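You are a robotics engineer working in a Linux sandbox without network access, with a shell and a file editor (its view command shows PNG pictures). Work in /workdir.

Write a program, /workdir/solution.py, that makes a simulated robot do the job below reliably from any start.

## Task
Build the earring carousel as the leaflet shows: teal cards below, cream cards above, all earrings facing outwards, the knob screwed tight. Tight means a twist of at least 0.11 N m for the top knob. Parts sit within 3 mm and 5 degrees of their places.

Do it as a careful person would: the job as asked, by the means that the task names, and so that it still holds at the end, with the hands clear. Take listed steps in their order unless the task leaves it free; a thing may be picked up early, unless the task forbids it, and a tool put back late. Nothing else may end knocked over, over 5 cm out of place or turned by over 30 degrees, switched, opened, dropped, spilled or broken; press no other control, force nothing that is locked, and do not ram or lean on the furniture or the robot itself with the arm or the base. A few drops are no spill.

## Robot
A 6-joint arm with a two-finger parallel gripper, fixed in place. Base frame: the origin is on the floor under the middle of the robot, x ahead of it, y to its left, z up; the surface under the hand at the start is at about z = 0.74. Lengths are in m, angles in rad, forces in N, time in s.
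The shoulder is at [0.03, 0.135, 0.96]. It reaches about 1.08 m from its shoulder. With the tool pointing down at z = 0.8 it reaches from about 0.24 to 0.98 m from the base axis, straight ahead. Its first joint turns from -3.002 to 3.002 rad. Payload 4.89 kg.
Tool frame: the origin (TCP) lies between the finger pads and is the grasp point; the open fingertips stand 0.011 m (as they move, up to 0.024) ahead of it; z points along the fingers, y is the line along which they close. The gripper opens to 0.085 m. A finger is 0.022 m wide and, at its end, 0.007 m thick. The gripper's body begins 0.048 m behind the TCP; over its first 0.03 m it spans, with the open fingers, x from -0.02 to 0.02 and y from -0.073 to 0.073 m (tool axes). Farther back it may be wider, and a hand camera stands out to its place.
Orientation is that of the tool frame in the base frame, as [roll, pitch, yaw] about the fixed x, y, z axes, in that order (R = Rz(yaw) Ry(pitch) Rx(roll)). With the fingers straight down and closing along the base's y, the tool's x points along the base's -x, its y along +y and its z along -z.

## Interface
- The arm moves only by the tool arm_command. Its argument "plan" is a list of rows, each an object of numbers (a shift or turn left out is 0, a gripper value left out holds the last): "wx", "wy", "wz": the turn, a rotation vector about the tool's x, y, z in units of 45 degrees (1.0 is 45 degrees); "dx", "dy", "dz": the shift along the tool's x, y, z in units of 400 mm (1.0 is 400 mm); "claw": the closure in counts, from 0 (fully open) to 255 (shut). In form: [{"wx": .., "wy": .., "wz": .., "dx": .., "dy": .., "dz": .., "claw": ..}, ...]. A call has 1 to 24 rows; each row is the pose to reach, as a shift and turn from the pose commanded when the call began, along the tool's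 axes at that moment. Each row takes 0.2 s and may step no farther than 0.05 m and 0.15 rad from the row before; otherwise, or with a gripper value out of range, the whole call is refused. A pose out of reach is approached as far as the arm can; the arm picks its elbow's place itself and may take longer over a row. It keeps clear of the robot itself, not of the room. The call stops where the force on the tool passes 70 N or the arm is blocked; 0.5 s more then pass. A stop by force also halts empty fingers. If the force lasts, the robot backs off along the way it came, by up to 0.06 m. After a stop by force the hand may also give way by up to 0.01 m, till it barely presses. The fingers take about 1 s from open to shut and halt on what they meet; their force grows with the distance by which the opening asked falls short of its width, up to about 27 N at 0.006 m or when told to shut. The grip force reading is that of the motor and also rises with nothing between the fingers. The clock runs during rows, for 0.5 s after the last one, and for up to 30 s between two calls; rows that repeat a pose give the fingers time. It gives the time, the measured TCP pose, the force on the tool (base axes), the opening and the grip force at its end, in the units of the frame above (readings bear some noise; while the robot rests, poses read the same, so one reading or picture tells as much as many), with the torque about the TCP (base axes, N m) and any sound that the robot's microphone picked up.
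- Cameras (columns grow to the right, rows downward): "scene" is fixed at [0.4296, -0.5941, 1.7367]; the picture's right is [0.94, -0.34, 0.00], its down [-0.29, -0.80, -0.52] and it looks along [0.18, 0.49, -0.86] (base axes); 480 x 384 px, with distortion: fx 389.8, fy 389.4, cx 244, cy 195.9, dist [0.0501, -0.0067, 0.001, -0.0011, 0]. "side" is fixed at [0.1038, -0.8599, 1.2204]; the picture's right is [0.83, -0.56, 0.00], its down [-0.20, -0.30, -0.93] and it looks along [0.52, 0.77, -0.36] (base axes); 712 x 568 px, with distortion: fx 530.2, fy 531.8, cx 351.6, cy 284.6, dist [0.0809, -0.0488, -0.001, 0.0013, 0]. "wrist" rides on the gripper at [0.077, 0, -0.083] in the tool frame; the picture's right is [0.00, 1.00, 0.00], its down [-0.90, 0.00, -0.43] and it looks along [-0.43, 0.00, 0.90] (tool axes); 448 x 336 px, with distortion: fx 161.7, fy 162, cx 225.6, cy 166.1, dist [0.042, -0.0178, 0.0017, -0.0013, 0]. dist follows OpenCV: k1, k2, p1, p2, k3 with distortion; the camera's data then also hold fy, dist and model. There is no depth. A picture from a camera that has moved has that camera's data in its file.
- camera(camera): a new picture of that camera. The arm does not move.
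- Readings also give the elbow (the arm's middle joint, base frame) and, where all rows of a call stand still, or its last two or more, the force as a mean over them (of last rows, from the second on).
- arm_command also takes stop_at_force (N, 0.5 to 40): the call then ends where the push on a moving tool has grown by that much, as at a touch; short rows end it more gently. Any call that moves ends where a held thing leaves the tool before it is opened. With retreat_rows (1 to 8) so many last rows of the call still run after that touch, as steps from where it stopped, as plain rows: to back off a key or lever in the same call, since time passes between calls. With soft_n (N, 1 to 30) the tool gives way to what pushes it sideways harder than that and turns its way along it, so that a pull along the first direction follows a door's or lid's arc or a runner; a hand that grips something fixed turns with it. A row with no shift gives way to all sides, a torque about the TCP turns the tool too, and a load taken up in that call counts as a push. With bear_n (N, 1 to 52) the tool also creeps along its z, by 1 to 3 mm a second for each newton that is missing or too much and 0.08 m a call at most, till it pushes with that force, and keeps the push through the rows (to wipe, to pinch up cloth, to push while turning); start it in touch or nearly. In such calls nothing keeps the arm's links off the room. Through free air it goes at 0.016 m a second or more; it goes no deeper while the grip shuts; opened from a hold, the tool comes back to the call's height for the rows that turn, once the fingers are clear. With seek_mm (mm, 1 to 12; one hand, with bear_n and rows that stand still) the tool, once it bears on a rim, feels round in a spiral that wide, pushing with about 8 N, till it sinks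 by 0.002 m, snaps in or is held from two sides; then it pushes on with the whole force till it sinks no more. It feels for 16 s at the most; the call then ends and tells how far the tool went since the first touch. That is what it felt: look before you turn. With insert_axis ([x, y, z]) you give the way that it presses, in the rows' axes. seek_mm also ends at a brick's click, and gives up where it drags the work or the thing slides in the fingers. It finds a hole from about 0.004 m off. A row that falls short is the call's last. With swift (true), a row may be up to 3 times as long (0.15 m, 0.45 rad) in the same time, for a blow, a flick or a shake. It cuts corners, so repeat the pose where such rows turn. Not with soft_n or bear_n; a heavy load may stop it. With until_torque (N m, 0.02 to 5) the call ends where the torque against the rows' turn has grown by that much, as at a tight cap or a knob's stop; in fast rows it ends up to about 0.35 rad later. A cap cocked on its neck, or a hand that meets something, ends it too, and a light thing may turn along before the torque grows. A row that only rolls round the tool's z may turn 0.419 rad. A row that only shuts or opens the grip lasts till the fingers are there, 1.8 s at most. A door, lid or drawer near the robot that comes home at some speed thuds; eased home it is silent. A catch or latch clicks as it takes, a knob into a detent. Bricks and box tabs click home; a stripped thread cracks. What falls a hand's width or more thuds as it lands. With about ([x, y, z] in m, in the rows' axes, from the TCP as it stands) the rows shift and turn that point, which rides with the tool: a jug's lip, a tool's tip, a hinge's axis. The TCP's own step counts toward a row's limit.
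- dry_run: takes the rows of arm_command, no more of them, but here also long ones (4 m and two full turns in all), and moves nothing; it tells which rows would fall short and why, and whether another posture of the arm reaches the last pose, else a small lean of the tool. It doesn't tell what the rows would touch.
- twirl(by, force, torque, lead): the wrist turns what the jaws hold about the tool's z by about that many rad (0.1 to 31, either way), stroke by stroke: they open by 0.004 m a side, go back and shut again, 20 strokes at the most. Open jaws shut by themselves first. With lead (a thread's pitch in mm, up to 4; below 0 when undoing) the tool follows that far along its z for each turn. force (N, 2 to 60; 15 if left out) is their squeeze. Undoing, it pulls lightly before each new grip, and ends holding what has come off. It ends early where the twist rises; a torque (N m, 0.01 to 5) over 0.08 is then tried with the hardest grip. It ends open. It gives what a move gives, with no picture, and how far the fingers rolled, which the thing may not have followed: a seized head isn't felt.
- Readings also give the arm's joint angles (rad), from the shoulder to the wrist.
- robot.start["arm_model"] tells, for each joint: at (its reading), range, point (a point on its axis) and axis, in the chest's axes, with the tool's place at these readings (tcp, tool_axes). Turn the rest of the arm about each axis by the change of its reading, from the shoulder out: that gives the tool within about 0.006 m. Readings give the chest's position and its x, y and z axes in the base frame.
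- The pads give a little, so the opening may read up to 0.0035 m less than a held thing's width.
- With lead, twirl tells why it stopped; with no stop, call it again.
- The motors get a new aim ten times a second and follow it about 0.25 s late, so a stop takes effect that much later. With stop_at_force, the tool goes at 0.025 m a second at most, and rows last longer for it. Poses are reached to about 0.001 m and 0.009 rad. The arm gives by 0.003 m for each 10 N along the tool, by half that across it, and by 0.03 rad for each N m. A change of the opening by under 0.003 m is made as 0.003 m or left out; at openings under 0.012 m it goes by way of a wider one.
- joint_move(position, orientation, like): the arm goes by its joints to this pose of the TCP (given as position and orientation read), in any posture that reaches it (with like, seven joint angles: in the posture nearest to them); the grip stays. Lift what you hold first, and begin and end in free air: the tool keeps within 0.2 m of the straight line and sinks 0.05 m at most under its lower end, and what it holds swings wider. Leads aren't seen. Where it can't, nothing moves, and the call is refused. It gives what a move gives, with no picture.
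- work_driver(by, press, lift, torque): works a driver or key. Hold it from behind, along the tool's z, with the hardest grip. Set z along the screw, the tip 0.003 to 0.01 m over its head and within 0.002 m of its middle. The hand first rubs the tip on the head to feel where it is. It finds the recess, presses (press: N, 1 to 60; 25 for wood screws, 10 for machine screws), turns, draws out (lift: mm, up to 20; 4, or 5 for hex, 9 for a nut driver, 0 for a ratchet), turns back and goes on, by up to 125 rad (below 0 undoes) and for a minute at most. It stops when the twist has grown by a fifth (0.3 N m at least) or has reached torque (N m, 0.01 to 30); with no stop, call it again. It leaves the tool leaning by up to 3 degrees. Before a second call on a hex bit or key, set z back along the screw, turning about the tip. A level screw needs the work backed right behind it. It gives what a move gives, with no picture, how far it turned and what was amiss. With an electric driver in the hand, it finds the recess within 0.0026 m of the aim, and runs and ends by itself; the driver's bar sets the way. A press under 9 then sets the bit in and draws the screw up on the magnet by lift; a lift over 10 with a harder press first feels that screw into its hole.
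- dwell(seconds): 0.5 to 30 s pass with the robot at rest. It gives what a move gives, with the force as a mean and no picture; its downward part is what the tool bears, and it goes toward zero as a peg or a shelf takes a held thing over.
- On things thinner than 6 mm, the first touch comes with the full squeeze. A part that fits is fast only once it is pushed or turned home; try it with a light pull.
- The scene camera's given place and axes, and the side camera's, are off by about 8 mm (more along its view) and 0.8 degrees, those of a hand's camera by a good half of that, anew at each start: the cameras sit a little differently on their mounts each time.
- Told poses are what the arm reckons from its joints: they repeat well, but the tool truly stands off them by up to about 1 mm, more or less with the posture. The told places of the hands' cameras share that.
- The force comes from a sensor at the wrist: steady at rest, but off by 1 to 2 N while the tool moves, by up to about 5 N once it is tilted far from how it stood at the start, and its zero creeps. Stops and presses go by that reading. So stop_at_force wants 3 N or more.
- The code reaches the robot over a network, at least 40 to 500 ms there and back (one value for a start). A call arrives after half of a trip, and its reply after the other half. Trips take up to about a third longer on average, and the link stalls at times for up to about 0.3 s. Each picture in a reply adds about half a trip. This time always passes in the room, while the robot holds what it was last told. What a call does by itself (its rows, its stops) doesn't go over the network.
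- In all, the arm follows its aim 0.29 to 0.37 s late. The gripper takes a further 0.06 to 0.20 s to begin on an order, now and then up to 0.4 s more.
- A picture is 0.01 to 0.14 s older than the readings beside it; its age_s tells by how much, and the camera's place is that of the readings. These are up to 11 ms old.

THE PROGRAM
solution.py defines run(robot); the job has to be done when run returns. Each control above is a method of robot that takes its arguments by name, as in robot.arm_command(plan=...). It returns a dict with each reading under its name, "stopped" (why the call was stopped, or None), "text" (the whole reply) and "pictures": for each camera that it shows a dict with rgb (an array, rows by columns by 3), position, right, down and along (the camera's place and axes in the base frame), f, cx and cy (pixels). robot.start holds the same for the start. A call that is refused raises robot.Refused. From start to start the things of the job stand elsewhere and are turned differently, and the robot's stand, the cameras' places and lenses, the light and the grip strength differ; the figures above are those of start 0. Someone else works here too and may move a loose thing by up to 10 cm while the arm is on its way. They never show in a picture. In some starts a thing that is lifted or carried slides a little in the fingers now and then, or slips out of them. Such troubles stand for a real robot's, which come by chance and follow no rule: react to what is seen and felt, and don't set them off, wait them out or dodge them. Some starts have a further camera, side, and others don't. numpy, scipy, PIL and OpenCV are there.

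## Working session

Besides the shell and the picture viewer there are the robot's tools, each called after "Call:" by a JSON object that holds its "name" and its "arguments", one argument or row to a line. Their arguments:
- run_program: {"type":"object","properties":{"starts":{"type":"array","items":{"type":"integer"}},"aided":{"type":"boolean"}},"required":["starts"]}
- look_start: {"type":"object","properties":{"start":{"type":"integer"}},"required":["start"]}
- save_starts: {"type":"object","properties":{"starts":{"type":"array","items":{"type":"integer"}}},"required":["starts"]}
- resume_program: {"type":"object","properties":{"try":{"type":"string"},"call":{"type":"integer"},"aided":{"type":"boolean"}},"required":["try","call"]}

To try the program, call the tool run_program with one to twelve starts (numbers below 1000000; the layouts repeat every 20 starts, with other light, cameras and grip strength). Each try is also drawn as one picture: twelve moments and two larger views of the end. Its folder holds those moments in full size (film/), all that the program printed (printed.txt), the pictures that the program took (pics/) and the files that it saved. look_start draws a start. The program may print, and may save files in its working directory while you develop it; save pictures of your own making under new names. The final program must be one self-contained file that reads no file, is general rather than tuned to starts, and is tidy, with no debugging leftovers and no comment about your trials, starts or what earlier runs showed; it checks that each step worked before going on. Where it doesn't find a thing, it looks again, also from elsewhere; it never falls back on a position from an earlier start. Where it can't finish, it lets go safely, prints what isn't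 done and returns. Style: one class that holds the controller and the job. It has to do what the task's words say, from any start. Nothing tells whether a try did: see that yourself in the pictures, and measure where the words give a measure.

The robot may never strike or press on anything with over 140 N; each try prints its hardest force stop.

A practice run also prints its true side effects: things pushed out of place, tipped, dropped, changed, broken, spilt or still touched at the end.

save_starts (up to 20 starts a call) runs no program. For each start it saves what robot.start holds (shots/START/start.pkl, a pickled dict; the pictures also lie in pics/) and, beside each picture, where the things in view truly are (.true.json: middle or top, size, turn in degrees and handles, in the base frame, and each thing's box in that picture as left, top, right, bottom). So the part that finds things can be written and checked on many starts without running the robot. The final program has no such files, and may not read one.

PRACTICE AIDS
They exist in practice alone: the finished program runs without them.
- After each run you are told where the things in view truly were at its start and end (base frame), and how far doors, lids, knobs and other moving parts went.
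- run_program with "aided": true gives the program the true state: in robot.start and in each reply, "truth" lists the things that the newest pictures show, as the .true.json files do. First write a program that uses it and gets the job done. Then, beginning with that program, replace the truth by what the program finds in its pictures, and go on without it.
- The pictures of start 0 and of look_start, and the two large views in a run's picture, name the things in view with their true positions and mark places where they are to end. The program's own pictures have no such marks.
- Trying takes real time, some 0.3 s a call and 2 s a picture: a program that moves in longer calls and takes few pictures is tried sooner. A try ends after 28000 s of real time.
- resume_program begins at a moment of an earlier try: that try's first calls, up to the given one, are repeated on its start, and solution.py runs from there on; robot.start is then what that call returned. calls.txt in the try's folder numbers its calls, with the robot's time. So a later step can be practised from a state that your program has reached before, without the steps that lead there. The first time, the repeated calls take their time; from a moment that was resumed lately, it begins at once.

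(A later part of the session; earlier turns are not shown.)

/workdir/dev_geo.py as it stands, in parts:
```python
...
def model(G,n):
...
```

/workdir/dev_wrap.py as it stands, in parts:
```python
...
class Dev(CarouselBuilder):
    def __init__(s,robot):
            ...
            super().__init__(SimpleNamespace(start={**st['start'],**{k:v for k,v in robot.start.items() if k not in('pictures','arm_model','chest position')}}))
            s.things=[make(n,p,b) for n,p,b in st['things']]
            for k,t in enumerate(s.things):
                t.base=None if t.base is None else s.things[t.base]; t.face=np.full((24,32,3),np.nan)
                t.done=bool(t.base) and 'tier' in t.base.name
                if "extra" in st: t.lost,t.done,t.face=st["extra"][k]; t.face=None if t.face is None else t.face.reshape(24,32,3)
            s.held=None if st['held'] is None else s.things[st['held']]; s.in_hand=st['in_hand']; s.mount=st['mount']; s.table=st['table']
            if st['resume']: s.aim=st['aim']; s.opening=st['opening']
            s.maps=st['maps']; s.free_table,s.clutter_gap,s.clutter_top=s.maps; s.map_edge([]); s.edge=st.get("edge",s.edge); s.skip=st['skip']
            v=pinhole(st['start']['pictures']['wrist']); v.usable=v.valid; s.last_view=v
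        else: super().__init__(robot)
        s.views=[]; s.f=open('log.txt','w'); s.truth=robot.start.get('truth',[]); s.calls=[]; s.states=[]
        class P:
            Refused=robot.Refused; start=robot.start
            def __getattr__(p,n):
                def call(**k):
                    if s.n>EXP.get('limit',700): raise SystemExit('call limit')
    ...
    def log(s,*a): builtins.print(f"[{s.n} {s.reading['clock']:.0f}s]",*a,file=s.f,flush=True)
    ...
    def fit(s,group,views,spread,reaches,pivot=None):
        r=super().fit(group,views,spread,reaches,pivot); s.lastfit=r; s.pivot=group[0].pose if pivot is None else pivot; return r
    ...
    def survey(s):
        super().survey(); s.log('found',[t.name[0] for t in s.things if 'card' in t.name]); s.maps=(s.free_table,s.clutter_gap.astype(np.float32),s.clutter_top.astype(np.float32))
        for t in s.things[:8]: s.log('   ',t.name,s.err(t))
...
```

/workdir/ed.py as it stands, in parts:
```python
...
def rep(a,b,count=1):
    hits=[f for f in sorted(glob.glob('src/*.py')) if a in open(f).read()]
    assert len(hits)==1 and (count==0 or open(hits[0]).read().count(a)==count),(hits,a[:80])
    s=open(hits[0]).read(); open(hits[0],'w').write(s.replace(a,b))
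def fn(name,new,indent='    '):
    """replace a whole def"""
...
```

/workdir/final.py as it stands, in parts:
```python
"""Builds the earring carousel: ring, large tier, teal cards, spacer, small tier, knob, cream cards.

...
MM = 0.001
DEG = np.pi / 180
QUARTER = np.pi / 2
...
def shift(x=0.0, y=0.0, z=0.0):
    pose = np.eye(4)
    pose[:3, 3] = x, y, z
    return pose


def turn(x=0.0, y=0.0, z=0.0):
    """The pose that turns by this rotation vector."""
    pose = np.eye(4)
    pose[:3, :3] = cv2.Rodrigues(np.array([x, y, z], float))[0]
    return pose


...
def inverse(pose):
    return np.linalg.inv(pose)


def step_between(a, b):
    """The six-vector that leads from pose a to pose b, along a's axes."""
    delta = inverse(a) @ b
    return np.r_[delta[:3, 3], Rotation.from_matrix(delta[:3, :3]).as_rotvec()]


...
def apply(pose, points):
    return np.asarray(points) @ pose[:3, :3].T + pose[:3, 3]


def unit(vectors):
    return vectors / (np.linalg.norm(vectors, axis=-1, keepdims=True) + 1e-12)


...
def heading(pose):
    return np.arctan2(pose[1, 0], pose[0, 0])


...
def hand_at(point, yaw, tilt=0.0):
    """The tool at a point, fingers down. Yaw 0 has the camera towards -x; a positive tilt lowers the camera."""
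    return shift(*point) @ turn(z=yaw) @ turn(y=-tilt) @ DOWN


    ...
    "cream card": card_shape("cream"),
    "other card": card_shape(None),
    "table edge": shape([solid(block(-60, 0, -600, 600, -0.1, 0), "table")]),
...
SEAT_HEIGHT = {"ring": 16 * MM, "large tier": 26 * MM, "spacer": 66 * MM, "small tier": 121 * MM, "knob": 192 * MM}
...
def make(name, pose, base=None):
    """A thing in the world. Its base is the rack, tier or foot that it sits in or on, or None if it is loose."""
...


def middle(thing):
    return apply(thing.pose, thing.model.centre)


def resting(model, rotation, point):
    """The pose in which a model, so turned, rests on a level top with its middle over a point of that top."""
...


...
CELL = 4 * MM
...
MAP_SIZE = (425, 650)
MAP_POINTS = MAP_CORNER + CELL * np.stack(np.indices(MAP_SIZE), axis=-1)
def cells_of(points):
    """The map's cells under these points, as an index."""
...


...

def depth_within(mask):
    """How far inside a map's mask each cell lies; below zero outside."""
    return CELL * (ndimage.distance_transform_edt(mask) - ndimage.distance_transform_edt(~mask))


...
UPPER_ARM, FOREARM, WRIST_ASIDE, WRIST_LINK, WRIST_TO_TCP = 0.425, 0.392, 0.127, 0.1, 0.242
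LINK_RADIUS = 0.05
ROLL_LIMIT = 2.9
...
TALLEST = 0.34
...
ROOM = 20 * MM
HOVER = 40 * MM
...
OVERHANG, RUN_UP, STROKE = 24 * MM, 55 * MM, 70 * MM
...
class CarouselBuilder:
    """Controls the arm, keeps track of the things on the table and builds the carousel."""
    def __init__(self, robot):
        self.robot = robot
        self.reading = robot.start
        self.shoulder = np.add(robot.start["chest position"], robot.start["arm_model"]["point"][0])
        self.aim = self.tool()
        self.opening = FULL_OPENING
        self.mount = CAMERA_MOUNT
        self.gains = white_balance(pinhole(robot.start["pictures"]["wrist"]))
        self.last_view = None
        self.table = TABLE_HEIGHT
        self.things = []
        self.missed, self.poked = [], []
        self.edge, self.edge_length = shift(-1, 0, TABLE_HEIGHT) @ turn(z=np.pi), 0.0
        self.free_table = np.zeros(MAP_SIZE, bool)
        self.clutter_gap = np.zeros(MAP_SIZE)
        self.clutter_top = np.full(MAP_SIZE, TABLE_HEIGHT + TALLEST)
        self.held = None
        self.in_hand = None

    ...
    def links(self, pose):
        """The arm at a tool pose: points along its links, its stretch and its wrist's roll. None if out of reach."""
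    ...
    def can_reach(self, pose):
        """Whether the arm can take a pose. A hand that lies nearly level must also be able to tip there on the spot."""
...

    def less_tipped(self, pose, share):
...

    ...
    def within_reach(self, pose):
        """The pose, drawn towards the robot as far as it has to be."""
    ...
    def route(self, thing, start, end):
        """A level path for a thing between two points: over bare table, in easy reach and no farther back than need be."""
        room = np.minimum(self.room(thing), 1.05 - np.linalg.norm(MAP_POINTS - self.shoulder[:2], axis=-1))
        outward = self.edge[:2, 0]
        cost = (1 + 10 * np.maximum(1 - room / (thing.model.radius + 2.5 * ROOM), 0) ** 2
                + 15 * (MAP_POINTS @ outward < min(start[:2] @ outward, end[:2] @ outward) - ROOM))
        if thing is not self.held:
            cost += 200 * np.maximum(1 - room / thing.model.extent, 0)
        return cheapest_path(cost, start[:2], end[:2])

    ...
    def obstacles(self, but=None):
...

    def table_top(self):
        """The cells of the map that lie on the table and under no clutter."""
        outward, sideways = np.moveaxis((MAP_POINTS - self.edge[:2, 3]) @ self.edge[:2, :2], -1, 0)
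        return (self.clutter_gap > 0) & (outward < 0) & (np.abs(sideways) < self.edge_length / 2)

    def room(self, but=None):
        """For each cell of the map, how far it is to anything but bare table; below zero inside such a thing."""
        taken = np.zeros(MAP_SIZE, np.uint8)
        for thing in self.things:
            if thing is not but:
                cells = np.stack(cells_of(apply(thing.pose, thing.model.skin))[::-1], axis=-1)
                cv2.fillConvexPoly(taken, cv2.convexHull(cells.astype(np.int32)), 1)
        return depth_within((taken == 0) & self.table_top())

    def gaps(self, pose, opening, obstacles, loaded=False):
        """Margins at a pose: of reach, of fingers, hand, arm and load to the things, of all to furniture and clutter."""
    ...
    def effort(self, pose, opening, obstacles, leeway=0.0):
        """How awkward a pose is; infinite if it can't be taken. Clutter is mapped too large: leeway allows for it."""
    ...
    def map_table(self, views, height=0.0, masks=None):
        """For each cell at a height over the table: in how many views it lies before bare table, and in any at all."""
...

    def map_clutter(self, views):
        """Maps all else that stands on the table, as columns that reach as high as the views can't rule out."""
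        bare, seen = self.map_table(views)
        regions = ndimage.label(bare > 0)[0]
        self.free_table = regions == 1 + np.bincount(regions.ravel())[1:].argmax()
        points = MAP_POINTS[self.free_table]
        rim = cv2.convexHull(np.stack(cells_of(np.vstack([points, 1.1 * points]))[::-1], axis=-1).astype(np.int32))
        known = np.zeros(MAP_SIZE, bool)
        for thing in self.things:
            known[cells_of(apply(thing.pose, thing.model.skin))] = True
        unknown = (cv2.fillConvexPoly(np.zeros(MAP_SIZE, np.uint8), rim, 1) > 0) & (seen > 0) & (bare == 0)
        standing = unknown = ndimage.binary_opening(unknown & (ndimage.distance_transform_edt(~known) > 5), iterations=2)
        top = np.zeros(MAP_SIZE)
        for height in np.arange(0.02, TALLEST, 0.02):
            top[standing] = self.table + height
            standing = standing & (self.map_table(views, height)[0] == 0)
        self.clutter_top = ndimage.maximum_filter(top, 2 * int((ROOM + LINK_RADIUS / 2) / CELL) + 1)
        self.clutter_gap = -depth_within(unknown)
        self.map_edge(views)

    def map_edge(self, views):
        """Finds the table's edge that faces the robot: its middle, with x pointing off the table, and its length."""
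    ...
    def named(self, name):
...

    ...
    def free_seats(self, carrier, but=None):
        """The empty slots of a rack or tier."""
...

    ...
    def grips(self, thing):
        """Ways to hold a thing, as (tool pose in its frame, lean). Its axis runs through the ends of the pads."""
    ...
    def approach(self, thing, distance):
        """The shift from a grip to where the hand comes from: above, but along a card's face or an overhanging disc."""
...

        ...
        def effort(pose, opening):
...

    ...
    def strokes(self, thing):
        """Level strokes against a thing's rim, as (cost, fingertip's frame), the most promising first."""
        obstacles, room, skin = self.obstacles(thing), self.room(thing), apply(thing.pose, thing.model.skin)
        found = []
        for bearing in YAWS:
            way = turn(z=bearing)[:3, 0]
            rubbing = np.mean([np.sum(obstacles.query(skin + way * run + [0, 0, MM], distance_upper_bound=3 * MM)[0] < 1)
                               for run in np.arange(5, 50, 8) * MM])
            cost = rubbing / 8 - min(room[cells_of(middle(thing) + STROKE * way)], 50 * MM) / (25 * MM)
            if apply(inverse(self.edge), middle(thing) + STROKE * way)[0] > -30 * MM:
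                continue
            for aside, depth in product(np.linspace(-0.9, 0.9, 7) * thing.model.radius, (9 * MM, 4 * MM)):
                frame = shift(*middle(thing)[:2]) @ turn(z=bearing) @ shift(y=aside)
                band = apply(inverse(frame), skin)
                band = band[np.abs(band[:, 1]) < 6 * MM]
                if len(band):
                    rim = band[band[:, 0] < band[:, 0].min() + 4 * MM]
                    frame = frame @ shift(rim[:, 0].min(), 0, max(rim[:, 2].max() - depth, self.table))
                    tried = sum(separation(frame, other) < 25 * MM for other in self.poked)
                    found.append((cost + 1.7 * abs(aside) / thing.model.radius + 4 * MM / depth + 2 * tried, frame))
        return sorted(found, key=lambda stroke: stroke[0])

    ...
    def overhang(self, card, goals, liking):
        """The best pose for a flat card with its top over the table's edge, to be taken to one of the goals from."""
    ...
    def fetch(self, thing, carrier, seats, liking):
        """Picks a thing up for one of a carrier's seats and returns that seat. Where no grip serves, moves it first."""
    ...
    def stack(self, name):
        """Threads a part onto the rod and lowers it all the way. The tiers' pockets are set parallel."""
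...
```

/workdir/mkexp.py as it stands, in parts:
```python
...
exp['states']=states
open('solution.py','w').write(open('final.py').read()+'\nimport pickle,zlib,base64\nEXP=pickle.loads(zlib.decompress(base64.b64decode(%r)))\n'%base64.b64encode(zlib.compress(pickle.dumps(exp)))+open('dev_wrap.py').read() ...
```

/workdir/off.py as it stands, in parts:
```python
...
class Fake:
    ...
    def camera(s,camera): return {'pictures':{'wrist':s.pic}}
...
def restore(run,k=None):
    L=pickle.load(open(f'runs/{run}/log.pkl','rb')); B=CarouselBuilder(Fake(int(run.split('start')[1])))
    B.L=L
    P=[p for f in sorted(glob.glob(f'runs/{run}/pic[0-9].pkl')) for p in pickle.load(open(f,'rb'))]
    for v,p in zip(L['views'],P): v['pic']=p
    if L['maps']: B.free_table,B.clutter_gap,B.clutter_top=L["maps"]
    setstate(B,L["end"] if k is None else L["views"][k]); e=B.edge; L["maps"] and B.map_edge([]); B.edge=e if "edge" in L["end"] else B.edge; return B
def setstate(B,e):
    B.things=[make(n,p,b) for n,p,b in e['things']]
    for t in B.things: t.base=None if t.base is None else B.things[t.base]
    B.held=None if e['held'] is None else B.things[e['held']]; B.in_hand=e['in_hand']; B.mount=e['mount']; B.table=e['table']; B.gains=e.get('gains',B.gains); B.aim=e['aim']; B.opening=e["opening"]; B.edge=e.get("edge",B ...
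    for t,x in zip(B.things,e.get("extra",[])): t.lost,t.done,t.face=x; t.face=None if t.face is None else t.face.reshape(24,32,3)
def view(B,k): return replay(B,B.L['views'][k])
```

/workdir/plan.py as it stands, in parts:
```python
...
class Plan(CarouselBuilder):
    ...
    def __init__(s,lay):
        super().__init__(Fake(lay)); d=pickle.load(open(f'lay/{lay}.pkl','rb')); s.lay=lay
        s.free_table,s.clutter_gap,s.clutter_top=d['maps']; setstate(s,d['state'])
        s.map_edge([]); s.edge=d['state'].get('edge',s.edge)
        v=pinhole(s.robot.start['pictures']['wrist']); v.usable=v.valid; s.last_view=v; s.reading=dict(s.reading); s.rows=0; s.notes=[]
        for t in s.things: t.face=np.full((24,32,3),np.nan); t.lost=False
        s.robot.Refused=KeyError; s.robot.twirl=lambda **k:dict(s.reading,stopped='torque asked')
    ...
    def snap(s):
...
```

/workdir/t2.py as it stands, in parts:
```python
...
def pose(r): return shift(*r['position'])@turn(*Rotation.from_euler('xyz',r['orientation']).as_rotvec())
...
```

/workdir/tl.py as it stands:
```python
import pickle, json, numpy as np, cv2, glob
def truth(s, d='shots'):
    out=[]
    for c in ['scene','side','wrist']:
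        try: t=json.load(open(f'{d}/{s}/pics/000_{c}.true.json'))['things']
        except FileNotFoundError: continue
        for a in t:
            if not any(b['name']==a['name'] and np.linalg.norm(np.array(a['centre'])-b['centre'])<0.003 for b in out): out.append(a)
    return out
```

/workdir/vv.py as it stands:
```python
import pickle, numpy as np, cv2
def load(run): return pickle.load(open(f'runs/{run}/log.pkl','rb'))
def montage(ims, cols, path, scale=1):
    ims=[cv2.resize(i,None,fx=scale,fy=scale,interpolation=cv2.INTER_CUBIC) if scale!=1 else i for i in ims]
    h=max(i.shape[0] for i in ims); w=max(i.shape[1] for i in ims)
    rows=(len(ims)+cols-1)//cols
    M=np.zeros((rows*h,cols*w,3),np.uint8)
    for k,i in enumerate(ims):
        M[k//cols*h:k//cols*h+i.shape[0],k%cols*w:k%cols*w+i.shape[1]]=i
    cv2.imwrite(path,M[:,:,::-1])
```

View /workdir/v/a.png

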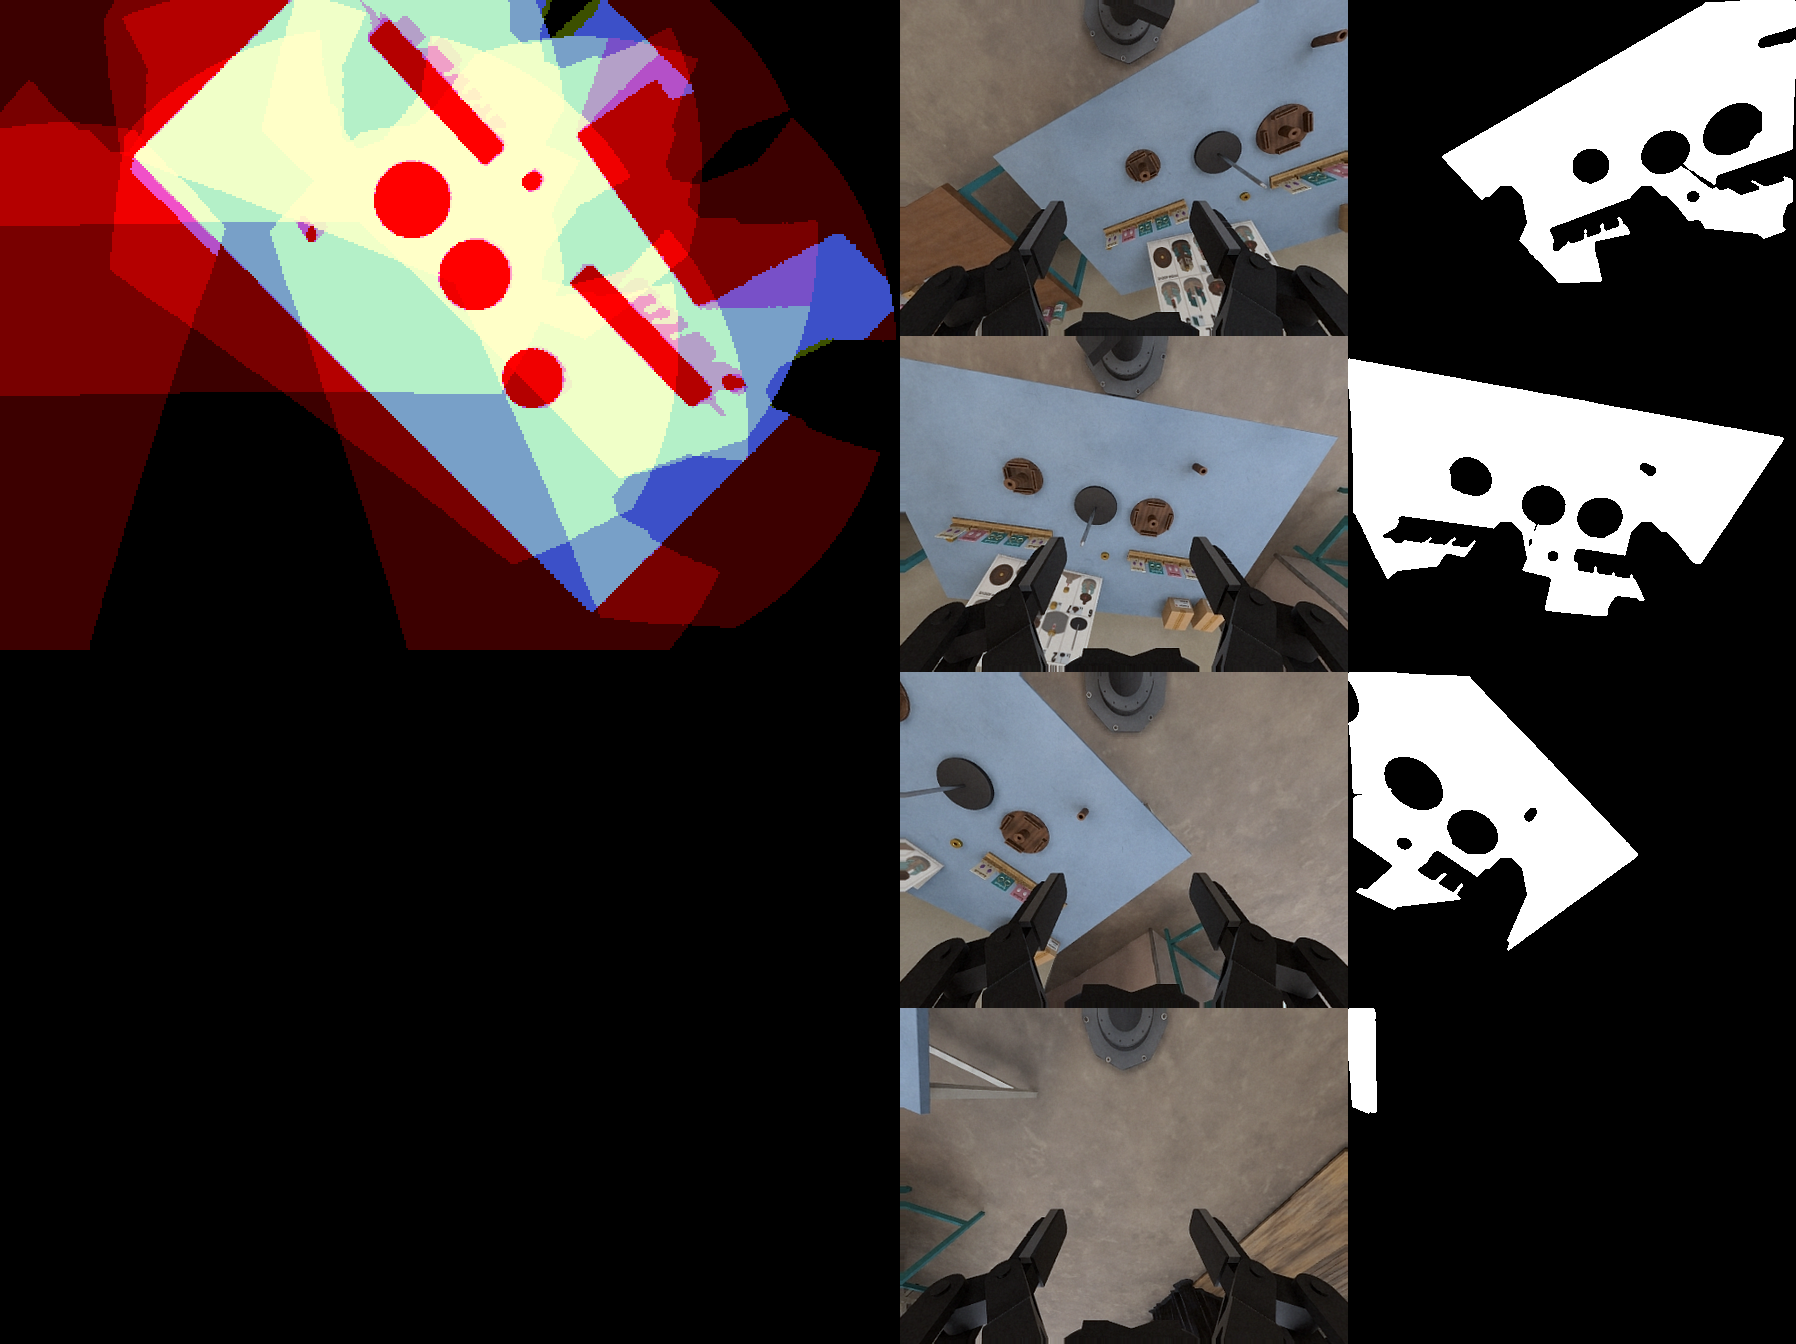

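```bash
cd /workdir; cat ed.py; cat > e.py <<'E'
exec(open('ed.py').read())
fn('map_clutter','''def map_clutter(self, views):
    """Maps all else that stands on the table, as columns that reach as high as the views can't rule out."""
    bare, seen = self.map_table(views)
    regions = ndimage.label(bare > 0)[0]
    points = MAP_POINTS[regions == 1 + np.bincount(regions.ravel())[1:].argmax()]
    self.map_edge(points, views)
    known = np.zeros(MAP_SIZE, bool)
    for thing in self.things:
        known[cells_of(apply(thing.pose, thing.model.skin))] = True
    unknown = hull_of(np.vstack([points, 1.1 * points])) & (self.beyond_edge(MAP_POINTS) < 0) & (seen > 0) & (bare == 0)
    unknown = ndimage.binary_opening(unknown & (ndimage.distance_transform_edt(~known) > 5), iterations=2)
    standing, top = unknown, np.zeros(MAP_SIZE)
    for height in np.arange(0.02, TALLEST, 0.02):
        top[standing] = self.table + height
        standing = standing & (self.map_table(views, height)[0] == 0)
    self.clutter_top = ndimage.maximum_filter(top, 2 * int((ROOM + LINK_RADIUS / 2) / CELL) + 1)
    self.clutter_gap = -depth_within(unknown)
''')
fn('map_edge','''def map_edge(self, points, views):
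    """Finds the table's edge that faces the robot: its middle, with x pointing off the table, and its length."""
    corners = cv2.boxPoints(cv2.minAreaRect(points.astype(np.float32))).astype(float)
    middles = (corners + np.roll(corners, 1, axis=0)) / 2
    outward = unit(middles - corners.mean(axis=0))
    side = np.argmin(outward @ corners.mean(axis=0))
    self.edge = shift(*middles[side], self.table) @ turn(z=np.arctan2(*outward[side, ::-1]))
    self.edge_length = np.linalg.norm(corners[side] - corners[side - 1])
    # Seen from beyond the edge, the table's side looks like more of its top.
    above = [view for view in views if self.beyond_edge(self.camera(view)[:3, 3]) < 0]
    self.edge = self.edge @ shift(self.beyond_edge(points[self.map_table(above)[0][cells_of(points)] > 0]).max())
    motion = self.fit([make("table edge", self.edge)], above, [6 * MM, 0, 0, 0, 0, 1 * DEG], (6, 3, 2))[0]
    self.edge = motion @ self.edge
''')
fn('table_top','''def beyond_edge(self, points):
    """How far points lie beyond the table's near edge."""
    return (points[..., :2] - self.edge[:2, 3]) @ self.edge[:2, 0]

def table_top(self):
    """The cells of the map that lie on the table and under no clutter."""
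    sideways = np.abs((MAP_POINTS - self.edge[:2, 3]) @ self.edge[:2, 1])
    return (self.clutter_gap > 0) & (self.beyond_edge(MAP_POINTS) < 0) & (sideways < self.edge_length / 2)
''')
fn('room','''def room(self, but=None):
    """For each cell of the map, how far it is to anything but bare table; below zero inside such a thing."""
    bare = self.table_top()
    for thing in self.things:
        if thing is not but:
            bare &= ~hull_of(apply(thing.pose, thing.model.skin))
    return depth_within(bare)
''')
rep('''        self.free_table = np.zeros(MAP_SIZE, bool)\n''','')
rep('''def depth_within(''','''def hull_of(points):
    """The cells of the map that lie within the convex hull of points."""
    cells = np.stack(cells_of(points)[::-1], axis=-1).astype(np.int32)
    return cv2.fillConvexPoly(np.zeros(MAP_SIZE, np.uint8), cv2.convexHull(cells), 1) > 0


def depth_within(''')
rep('''apply(inverse(self.edge), middle(thing) + STROKE * way)[0] > -30 * MM''','''self.beyond_edge(middle(thing) + STROKE * way) > -30 * MM''')
rep('''        outward = self.edge[:2, 0]
        cost = (1 + 10 * np.maximum(1 - room / (thing.model.radius + 2.5 * ROOM), 0) ** 2
                + 15 * (MAP_POINTS @ outward < min(start[:2] @ outward, end[:2] @ outward) - ROOM))''','''        cost = (1 + 10 * np.maximum(1 - room / (thing.model.radius + 2.5 * ROOM), 0) ** 2
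                + 15 * (self.beyond_edge(MAP_POINTS) < min(self.beyond_edge(start), self.beyond_edge(end)) - ROOM))''')
E
python3 e.py
python3 - <<'E'
import re
s=open('off.py').read()
s=s.replace('''B.free_table,B.clutter_gap,B.clutter_top=L["maps"]''','''_,B.clutter_gap,B.clutter_top=L["maps"]''').replace('''; e=B.edge; L["maps"] and B.map_edge([]); B.edge=e if "edge" in L["end"] else B.edge; return B''','''; return B''').replace('''B.edge=e.get("edge",B.edge)''','''B.edge=e.get("edge",B.edge); B.edge_length=1.297''')
open('off.py','w').write(s)
s=open('plan.py').read()
s=s.replace("s.free_table,s.clutter_gap","_,s.clutter_gap").replace("        s.map_edge([]); s.edge=d['state'].get('edge',s.edge)\n","")
open('plan.py','w').write(s)
s=open('dev_wrap.py').read()
s=s.replace('''s.free_table,s.clutter_gap,s.clutter_top=s.maps; s.map_edge([]); s.edge=st.get("edge",s.edge)''','''_,s.clutter_gap,s.clutter_top=s.maps; s.edge=st["edge"]; s.edge_length=1.297''').replace("s.maps=(s.free_table,","s.log('edge',s.edge[:2,3]*1e3,heading(s.edge)/DEG,s.edge_length); s.maps=(np.zeros(MAP_SIZE,bool),")
open('dev_wrap.py','w').write(s)
E
cat > t25.py <<'E'
exec(open('off.py').read())
for r in sys.argv[1:]:
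    B=restore(r); e0=B.edge; V=[view(B,k) for k,v in enumerate(B.L['views'][:12]) if v['tag']=='sweep']
    k=next((k for k,v in enumerate(B.L['views']) if len(v['things'])==18),None)
    setstate(B,B.L['views'][k]); B.things=B.things[:8]; B.map_clutter(V)
    print(r,len(V),step_between(e0,B.edge)[[0,1,5]]*[1e3,1e3,57.3],B.edge_length)
    if '013' in r or '016' in r or r in('044_start47',):
        n=int(r.split('start')[1]); d=pickle.load(open(f'lay/{n}.pkl','rb')); d['maps']=(d['maps'][0],B.clutter_gap.astype(np.float32),B.clutter_top.astype(np.float32)); d['state']['edge']=B.edge; pickle.dump(d,open(f'lay/{n}.pkl','wb'))
E
python3 t25.py 044_start47 044_start27 043_start{4,5,7,10,16,17,18,19} 033_start{1,3,12,15} 016_start13 016_start14 2>&1 | tail -30; python3 plan.py 47
```

```text
import glob
def rep(a,b,count=1):
    hits=[f for f in sorted(glob.glob('src/*.py')) if a in open(f).read()]
    assert len(hits)==1 and (count==0 or open(hits[0]).read().count(a)==count),(hits,a[:80])
    s=open(hits[0]).read(); open(hits[0],'w').write(s.replace(a,b))
def fn(name,new,indent='    '):
    """replace a whole def"""
    import re,textwrap
    if isinstance(indent,int): indent=' '*indent
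    new=textwrap.indent(textwrap.dedent(new),indent)
    for f in sorted(glob.glob('src/*.py')):
        s=open(f).read()
        m=re.search(r'^%sdef %s\(.*?(?=^\n(?:\n|%s(?:def |# ---|@))|\Z)'%(indent,name,indent),s,re.S|re.M)
        if m:
            open(f,'w').write(s[:m.start()]+new.lstrip('\n')+s[m.end():]); return
    raise KeyError(name)
044_start47 8 [-21.5    0.15  -0.16] 1.2976129066854634
044_start27 8 [-0.04 -0.    0.  ] 1.2991109685034914
043_start4 8 [0. 0. 0.] 1.2960000038146973
043_start5 8 [-0.15 -0.    0.  ] 1.2959997653961182
043_start7 8 [-0.08 -0.    0.  ] 1.2954222484129247
043_start10 8 [-0. -0. -0.] 1.2919998168945312
043_start16 8 [0.08 0.   0.  ] 1.2960000038146977
043_start17 8 [ 0.  0. -0.] 1.2959997653961182
043_start18 8 [ 0. -0.  0.] 1.2919998168945312
043_start19 8 [ 0.  0. -0.] 1.2920000553131104
033_start1 8 [-0.01  0.    0.  ] 1.2959997653961182
033_start3 9 [-0.01  0.   -0.  ] 1.2959997653961182
033_start12 8 [0. 0. 0.] 1.2959997653961182
033_start15 8 [0. 0. 0.] 1.2999999523162842
016_start13 8 [-1320.56   152.       0.01] 1.2959997653961182
016_start14 8 [-1271.83   204.      -0.1 ] 1.2959997653961182
47 rows 1529 t 18 ri48 la48 te40 te40 te40 te40 sp40 sm0 kn30 MOVE1 kn0 cr30 cr30 cr30 cr30
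```

```bash
cd /workdir; cat > mc.py <<'E'
exec(open('plan.py').read().split("if __name__")[0])
class MC(Plan):
    def look_at(s,things,distance=0.22,shun=()): return s.snap()
    def drag(s,card,m,sp):
        a=middle(card); r=super().drag(card,m,sp); s.notes.append(f'D{np.linalg.norm(middle(card)-a)*1e3:.0f}' if r else 'D-'); return r
    def poke(s,t):
        a=middle(t); r=CarouselBuilder.poke(s,t); s.notes.append(f'P{(middle(t)-a)[:2]*1e3}' if r else 'P-'); return r
    def move_card(s,t,l):
        r=CarouselBuilder.move_card(s,t,l); r and s.notes.append('MOVEC'); return r
def staged(lay,colour,rng,cls=MC):
    B=cls(lay); foot=B.named('foot')
    for n in ['ring','large tier']+(['spacer','small tier','knob'] if colour=='cream' else []):
        t=B.named(n); t.pose=foot.pose@shift(z=SEAT_HEIGHT[n])@turn(z=0.3); t.base=foot
    if colour=='cream':
        T=B.named('large tier')
        for c,seat in zip([t for t in B.things if t.name=='teal card'],T.model.seats): c.pose=T.pose@seat; c.base=T; c.done=True
    cards=sorted([t for t in B.things if t.name==colour+' card'],key=lambda c:-np.hypot(*c.pose[:2,3]))
    k=rng.integers(4) if rng.random()<.5 else 0; T=B.named('large tier' if colour=='teal' else 'small tier')
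    for c,seat in zip(cards[:k],T.model.seats): c.pose=T.pose@seat; c.base=T; c.done=True
    B.aim=B.within_reach(hand_at([*cards[k].pose[:2,3],1.05],0))
    return B,cards[k],T
def flat(B,card,rng,sig=0.045):
    room=B.room(card); p0=card.pose[:2,3].copy()
    for _ in range(999):
        p=p0+rng.normal(0,sig,2); pose=resting(card.model,turn(z=rng.uniform(0,7))@turn(y=QUARTER*rng.choice([-1,1])),[*p,B.table])
        if room[cells_of(apply(pose,card.model.skin))].min()>2*MM: card.pose=pose; card.base=None; return
if __name__=='__main__' and sys.argv[0]=='mc.py':
  for seed in eval(sys.argv[1]):
    rng=np.random.default_rng(seed); lay=seed%20; colour=['teal','cream'][seed//20%2]
    B,card,T=staged(lay,colour,rng); p0=middle(card); flat(B,card,rng); p=middle(card); t0=time.time()
    try: B.fetch(card,T,B.free_seats(T,card),lambda t:abs(t-30*DEG)/2); ok='ok'
    except RuntimeError as e: ok='FAIL'
    print(seed,ok,colour,'r %.2f'%np.linalg.norm(p[:2]-B.shoulder[:2]),(p[:2]*1e3).round(),((p-p0)[:2]*1e3).round(),'t',round(time.time()-t0),' '.join(B.notes)[:170],flush=True)
E
(timeout 560 python3 mc.py "range(0,80,2)" > p_a.txt 2>&1 &) ; timeout 560 python3 mc.py "range(1,80,2)" > p_b.txt 2>&1; sleep 10; cat p_a.txt p_b.txt | sort -n
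```

```text
0 ok teal r 0.71 [ 710. -296.] [-101.   17.] t 10 D253 D212 D15 D45 te90
1 ok teal r 0.79 [ 671. -504.] [-73. -54.] t 10 D283 D102 D1 D55 te90
2 ok teal r 0.81 [ 795. -342.] [-71. -12.] t 9 D236 D191 D55 te90
3 ok teal r 0.89 [909. 262.] [150.  10.] t 29 D246 D281 D282 D275 D71 D12 D48 te90
4 ok teal r 0.71 [ 685. -338.] [-72.  11.] t 10 D262 D167 D55 te90
5 ok teal r 0.92 [853. 464.] [34. 74.] t 22 D250 D277 D277 D202 D14 D46 te90
6 ok teal r 0.78 [ 657. -510.] [-72. -78.] t 12 D280 D149 D10 D51 te90
7 FAIL teal r 0.97 [1000. -249.] [90. 34.] t 1 
8 FAIL teal r 0.96 [ 925. -420.] [ 66. -23.] t 5 D- P-
9 ok teal r 0.90 [893. 331.] [ -2. 114.] t 24 D278 D275 D280 D215 D20 D35 te90
10 ok teal r 0.87 [654. 638.] [-83.   8.] t 14 D282 D87 D18 D40 te90
11 ok teal r 0.58 [ 622. -156.] [-72. -14.] t 15 D258 D264 D12 D48 te90
12 ok teal r 0.67 [ 713. -162.] [-87. -16.] t 10 D283 D242 D9 D51 te90
13 ok teal r 0.75 [ 756. -282.] [-81.  76.] t 16 D233 D162 D6 D54 te90
14 ok teal r 0.79 [ 718. -432.] [-84.   1.] t 12 D255 D264 D20 D35 te90
15 ok teal r 0.77 [730. 381.] [-65.  46.] t 22 D279 D281 D278 D120 D2 D55 te90
16 ok teal r 0.84 [800. 401.] [-76.  53.] t 19 D282 D279 D283 D40 D20 D35 te90
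17 ok teal r 0.85 [844. 320.] [-91.  84.] t 23 D284 D277 D281 D142 D14 D47 te90
18 ok teal r 0.74 [ 667. -424.] [-89. -21.] t 16 D224 D282 D44 D18 D40 te90
19 ok teal r 0.72 [ 677. -380.] [-70. -37.] t 17 D235 D279 D15 D69 te90
20 ok cream r 0.75 [807. -81.] [ 2. 96.] t 31 D282 D207 D282 D276 D277 D116 D17 D41 cr90
21 FAIL cream r 1.01 [ 813. -666.] [ 68. -80.] t 5 D- P-
22 ok cream r 0.74 [776. 165.] [-72.  42.] t 13 D282 D274 D172 D9 D52 cr90
23 ok cream r 0.68 [ 634. -361.] [-96.  41.] t 12 D278 D131 D18 D39 cr90
24 ok cream r 0.80 [ 837. -188.] [88. 26.] t 27 D267 D246 D277 D92 D17 D41 cr90
25 ok cream r 0.88 [941. -84.] [ 87. -10.] t 22 D188 D269 D283 D36 D20 D35 cr90
26 ok cream r 0.76 [ 817. -106.] [61. 17.] t 35 D274 D214 D283 D278 D283 D7 D53 cr90
27 FAIL cream r 0.77 [ 757. -319.] [-103.   10.] t 2 
28 FAIL cream r 0.99 [ 828. -620.] [  1. -90.] t 4 D- P-
29 ok cream r 0.85 [ 683. -578.] [ -75. -100.] t 9 D282 D64 D12 D49 cr90
30 ok cream r 0.80 [823. 225.] [55. 81.] t 17 D273 D282 D115 D5 D54 cr90
31 ok cream r 0.67 [ 648. -317.] [-79.  27.] t 10 D281 D167 D16 D44 cr90
32 ok cream r 0.75 [811.   2.] [ 6. 80.] t 25 D249 D278 D277 D103 D10 D50 cr90
33 ok cream r 0.75 [ 780. -221.] [-64.   1.] t 14 D280 D194 D7 D53 cr90
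34 FAIL cream r 1.00 [ 819. -658.] [ 17. -89.] t 5 D- P-
35 ok cream r 0.66 [702. 158.] [-93.  94.] t 30 D278 D278 D270 D8 D53 cr90
36 FAIL cream r 0.93 [958. 260.] [ 71. -21.] t 10 D- P[-0. 12.] D- P-
37 FAIL cream r 0.96 [1002.  177.] [85.  7.] t 6 D- P-
38 ok cream r 0.82 [ 876. -111.] [ 35. -70.] t 34 D243 D255 D279 D135 D20 D35 cr90
39 ok cream r 0.91 [ 736. -608.] [-58. -66.] t 12 D282 D182 D20 D36 cr90
40 ok teal r 0.72 [ 730. -271.] [-82.  43.] t 15 D265 D231 D7 D53 te90
41 ok teal r 0.76 [ 666. -466.] [-79. -16.] t 14 D268 D118 D18 D39 te90
42 ok teal r 0.81 [ 801. -327.] [-65.   3.] t 19 D235 D283 D107 D15 D45 te90
43 ok teal r 0.76 [744. 321.] [-16.  69.] t 38 D238 D282 D275 D153 D10 D50 te90
44 ok teal r 0.74 [730. 322.] [-26.  77.] t 30 D247 D283 D278 D95 D11 D50 te90
45 ok teal r 0.78 [751. 354.] [-69. -37.] t 26 D279 D280 D206 D15 D45 te90
46 ok teal r 0.79 [ 657. -524.] [-72. -92.] t 12 D281 D142 D4 D54 te90
47 FAIL teal r 0.93 [ 914. -369.] [  4. -85.] t 2 
48 ok teal r 0.81 [ 841. -212.] [-34. 119.] t 20 D263 D246 D144 D3 D55 te90
49 ok teal r 0.85 [ 878. -225.] [110.  49.] t 30 D279 D244 D272 D279 D14 D67 te90
50 ok teal r 0.87 [667. 618.] [-70. -13.] t 18 D281 D99 D11 D50 te90
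51 ok teal r 0.77 [732. 382.] [13. 84.] t 32 D251 D283 D281 D205 D7 D53 te90
52 FAIL teal r 0.99 [894. 533.] [ 45. 127.] t 4 D- P-
53 ok teal r 0.62 [682.  28.] [-125.   34.] t 21 D243 D275 D16 D49 te90
54 ok teal r 0.75 [ 712. -368.] [-91.  -3.] t 16 D270 D123 D1 D55 te90
55 ok teal r 0.68 [661. 322.] [-134.  -14.] t 25 D282 D277 D279 D20 D55 te90
56 FAIL teal r 0.93 [890. 429.] [14. 81.] t 21 D- P[3.7  1.53] D- P[ 3.7  -1.53] D- P[ 2.83 -2.83] D- P-
57 ok teal r 0.83 [837. 292.] [-99.  56.] t 41 D283 D275 D280 D118 D16 D43 te90
58 ok teal r 0.67 [ 636. -343.] [-118.   -8.] t 13 D277 D96 D20 D36 te90
60 ok cream r 0.68 [ 723. -163.] [-81.  15.] t 19 D282 D282 D40 D7 D53 cr90
62 ok cream r 0.89 [ 802. -487.] [-66. -21.] t 14 D279 D179 D20 D35 cr90
64 ok cream r 0.92 [ 776. -569.] [  9. -85.] t 13 D278 D163 D20 D35 cr90
66 ok cream r 0.88 [ 669. -638.] [-60. -70.] t 13 D282 D106 D14 D46 cr90
```

```bash
cd /workdir; cat > t26.py <<'E'
exec(open('mc.py').read().split("if __name__=='__main__' and sys.argv[0]=='mc.py'")[0])
def why(s,pose):
    wrist, swing, link, roll = s.wrist(pose)
    ahead, left, up = turn(z=swing)[:3, :3].T
    bend = wrist - WRIST_LINK * unit(link); end = bend - WRIST_ASIDE * left; span = np.linalg.norm(end)
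    if np.hypot(*wrist[:2]) <= 0.27: return 'n'
    if np.linalg.norm(link) <= 0.24: return 'l'
    if not -2.5 < swing < 1.7: return 's'
    if not 0.2 < span < 0.806: return 'S'
    rise = np.arctan2(end[2], end @ ahead) + np.arccos((UPPER_ARM ** 2 + span ** 2 - FOREARM ** 2)/ (2 * UPPER_ARM * span))
    elbow = UPPER_ARM * (np.cos(rise) * ahead + np.sin(rise) * up); forearm = end - elbow
    nod = np.arctan2(forearm @ ahead, forearm[2]) % (2 * np.pi) + np.arctan2(link[2], link @ ahead)
    if not -1.0 < nod < 4.68: return 'N'
    if swing > 0.5 and rise > QUARTER + 0.15: return 'b'
    if swing < -1.7 and end @ ahead < 0.42: return 'f'
    if s.links(pose) is None: return 'h'
    if abs(roll)>=ROLL_LIMIT: return 'r'
    return ''
for lay in map(int,sys.argv[1:]):
  B,card,T=staged(lay,'teal',np.random.default_rng(0)); card.base=None
  print(lay,B.edge[:2,3],heading(B.edge)/DEG)
  for y in np.arange(0.075, B.edge_length - 0.07, 0.05) - B.edge_length / 2:
    row=[]
    for up in 0,1:
        tipped = turn(y=QUARTER) @ turn(z=np.pi * up)
        card.pose=B.edge@shift(y=y)@resting(card.model, tipped, [OVERHANG - card.model.height / 2, 0, MM]); obs=B.obstacles(card)
        for g,t in B.grips(card):
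            P=card.pose@g; w=why(B,P)
            if not w:
                w=why(B,B.less_tipped(P,.65)) or why(B,B.less_tipped(P,.3)); w=w and w+"'"
            if not w:
                gp=B.gaps(P,0.02,obs); w='g%d'%gp.argmin() if gp.min()<0.004 else ''
            if not w and not np.isfinite(B.effort(B.approach(card,HOVER)@P,0.02,obs)): w='a'
            if not w and not B.can_reach(shift(z=HOVER)@P): w='u'
            row.append(w or 'OK')
        break
    print('%5.2f'%y,card.pose[:2,3],' '.join('%-2s'%w for w in row))
print([round(t/DEG) for g,t in B.grips(card)])
E
python3 t26.py 7 0
```

```text
7 [ 0.23 -0.23] 134.94257927801863
-0.57 [0.66 0.15] h  h  l  N  h' N  OK N  h  l  OK h  N  h  N  h 
-0.52 [0.63 0.11] h  N  l  N  h' N  h' N  h  l  N  h  N  h  N  h 
-0.47 [0.59 0.08] N  N  l  N  l  N  h' n  N  l  N  l  N  h  N  h 
-0.42 [0.56 0.04] N  N  l  n  l  n  h' n  N  l  N  l  n  h  n  h 
-0.37 [0.52 0.01] N  n  l  n  l  n  h' n  N  l  n  l  n  h  n  h 
-0.32 [ 0.49 -0.03] N  n  l  n  l  n  h' n  N  l  n  l  n  h  n  h 
-0.27 [ 0.45 -0.06] n  n  l  n  l  n  l  n  n  l  n  l  n  l  n  h 
-0.22 [ 0.42 -0.1 ] n  n  n  n  l  n  l  n  n  n  n  l  n  l  n  h 
-0.17 [ 0.38 -0.14] n  n  n  n  n  n  l  n  n  n  n  n  n  l  n  l 
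-0.12 [ 0.35 -0.17] n  n  n  n  n  n  n  n  n  n  n  n  n  n  n  l 
-0.07 [ 0.31 -0.21] n  n  n  n  n  n  n  n  n  n  n  n  n  n  n  n 
-0.02 [ 0.27 -0.24] n  n  n  n  n  n  n  n  n  n  n  n  n  n  n  n 
 0.03 [ 0.24 -0.28] n  n  n  n  n  n  n  s  n  n  n  n  n  n  n  n 
 0.08 [ 0.2  -0.31] n  n  n  n  n  s  n  s  n  n  n  n  n  n  s  n 
 0.13 [ 0.17 -0.35] n  n  n  s  n  s  n  f  n  n  n  n  s  n  s  n 
 0.18 [ 0.13 -0.38] n  s  n  s  n  s  n  f  n  n  s  n  s  n  s  n 
 0.23 [ 0.1  -0.42] n  s  n  s  n  s  n  f' n  n  s  n  s  n  s  n 
 0.28 [ 0.06 -0.45] s  s  n  s  n  s  n  f' s  n  s  n  s  n  s  n 
 0.33 [ 0.03 -0.49] s  s  l  s  n  f' n  f' s  l  s  n  s  n  f' n 
 0.38 [-0.01 -0.52] s  s  l  s  l  f' n  a  s  l  s  l  s  n  f' n 
 0.43 [-0.04 -0.56] s  s  l  s  l  a  s  OK s  l  s  l  s  s  a  s 
 0.48 [-0.08 -0.59] s  s  l  s  s  a  s  OK s  l  s  s  s  s  a  N 
 0.53 [-0.11 -0.63] l  s  l  a  s  a  s  OK l  l  s  s  a  s  a  N 
 0.58 [-0.15 -0.67] l  s  l  a  s  OK s  S  l  l  s  s  a  s  OK N 
0 [ 0.22 -0.05] -179.99793022370815
-0.57 [0.27 0.52] l  h  l  N  OK N  OK N  l  l  h  h  N  h  N  h 
-0.52 [0.27 0.47] l  N  l  N  OK N  OK N  l  l  N  h  N  h  N  h 
-0.47 [0.27 0.42] l  N  l  N  OK n  OK n  l  l  N  h  N  h  n  h 
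-0.42 [0.27 0.37] l  N  l  n  OK n  OK n  l  l  N  h  n  h  n  h 
-0.37 [0.27 0.32] l  N  l  n  h' n  OK n  l  l  N  h  n  h  n  h 
-0.32 [0.27 0.27] l  n  l  n  h' n  OK n  l  l  n  h  n  h  n  h 
-0.27 [0.27 0.22] n  n  l  n  h' n  S' n  n  l  n  h  n  h  n  h 
-0.22 [0.27 0.17] n  n  n  n  h  n  h' n  n  n  n  h  n  h  n  h 
-0.17 [0.27 0.12] n  n  n  n  n  n  h  n  n  n  n  n  n  h  n  h 
-0.12 [0.27 0.07] n  n  n  n  n  n  n  n  n  n  n  n  n  n  n  n 
-0.07 [0.27 0.02] n  n  n  n  n  n  n  n  n  n  n  n  n  n  n  n 
-0.02 [ 0.27 -0.03] n  n  n  n  n  n  n  n  n  n  n  n  n  n  n  n 
 0.03 [ 0.27 -0.08] n  n  n  n  n  n  n  n  n  n  n  n  n  n  n  n 
 0.08 [ 0.27 -0.13] n  n  n  n  n  f  n  f  n  n  n  n  n  n  f  n 
 0.13 [ 0.27 -0.18] n  n  n  f  n  f  n  f  n  n  n  n  f  n  f  n 
 0.18 [ 0.27 -0.23] n  f  n  f  n  f  n  f  n  n  f  n  f  n  f  n 
 0.23 [ 0.27 -0.28] f  f  n  f  n  f' n  f' f  n  f  n  f  n  f' n 
 0.28 [ 0.27 -0.33] f  f  f  f' n  f' n  f' f  f  f  n  f' n  f' n 
 0.33 [ 0.27 -0.38] f  f' f  f' n  f' n  f' f  f  f' n  f' n  f' n 
 0.38 [ 0.27 -0.43] f' f' f  f' l  f' l  f' f' f  f' l  f' l  f' n 
 0.43 [ 0.27 -0.48] f' f' f  OK l  OK l  OK f' f  f' l  OK l  OK N 
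 0.48 [ 0.27 -0.53] f' OK l  OK l  OK l  OK f' l  OK l  OK l  OK N 
 0.53 [ 0.27 -0.58] r' OK l  OK l  OK N  OK OK l  OK l  OK N  OK N 
 0.58 [ 0.27 -0.63] r' OK l  OK l  OK f' S  OK l  OK l  OK f' OK N 
[0, 15, -15, 30, -30, 40, -40, 48, 0, 15, -15, 30, -30, 40, -40, 48]
```

```bash
cd /workdir; cat > t27.py <<'E'
exec(open('mc.py').read().split("if __name__=='__main__' and sys.argv[0]=='mc.py'")[0])
def zoom(B,c,half=0.22,S=1000,paths=(),txt=''):
    n=int(2*half*S); g=np.stack(np.meshgrid(c[0]+half-np.arange(n)/S,c[1]+half-np.arange(n)/S,indexing='ij'),-1)
    im=np.zeros((n,n,3),np.uint8)+40; cs=cells_of(g); im[B.table_top()[cs]]=200; im[B.clutter_gap[cs]<=0]=(200,0,0)
    r=np.linalg.norm(g-B.shoulder[:2],axis=-1); im[(np.abs(r-0.914)<0.001)|(np.abs(r-1.03)<0.001)]=(0,150,0)
    px=lambda p:np.round(np.c_[c[1]+half-p[:,1],c[0]+half-p[:,0]]*S).astype(np.int32)
    col={'foot':(0,0,0),'ring':(220,160,0),'knob':(255,120,0),'rack':(160,120,60),'teal card':(0,160,160),'cream card':(255,255,255),'other card':(255,120,200)}
    for t in B.things: cv2.fillConvexPoly(im,cv2.convexHull(px(apply(t.pose,t.model.skin))),col.get(t.name,(90,50,20)))
    for p in paths: cv2.polylines(im,[px(p)],False,(0,0,255),1)
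    cv2.putText(im,txt,(5,20),0,.7,(0,0,0),2); return im
if sys.argv[0]=='t27.py':
  ims=[]
  for seed in map(int,sys.argv[1:]):
    rng=np.random.default_rng(seed); lay=seed%20; colour=['teal','cream'][seed//20%2]
    B,card,T=staged(lay,colour,rng); flat(B,card,rng)
    goal=B.overhang(card,[T.pose@s for s in B.free_seats(T,card)],abs)
    P=[B.route(card,middle(card),goal[:3,3])] if goal is not None else []
    ims.append(zoom(B,middle(card),paths=P,txt=str(seed)))
  ims+=[ims[0]*0]*(-len(ims)%4)
  cv2.imwrite('v/a.png',np.vstack([np.hstack(ims[i:i+4]) for i in range(0,len(ims),4)])[...,::-1])
E
python3 t27.py 8 21 28 34 36 37 52 56
```

```text
(no output)
```

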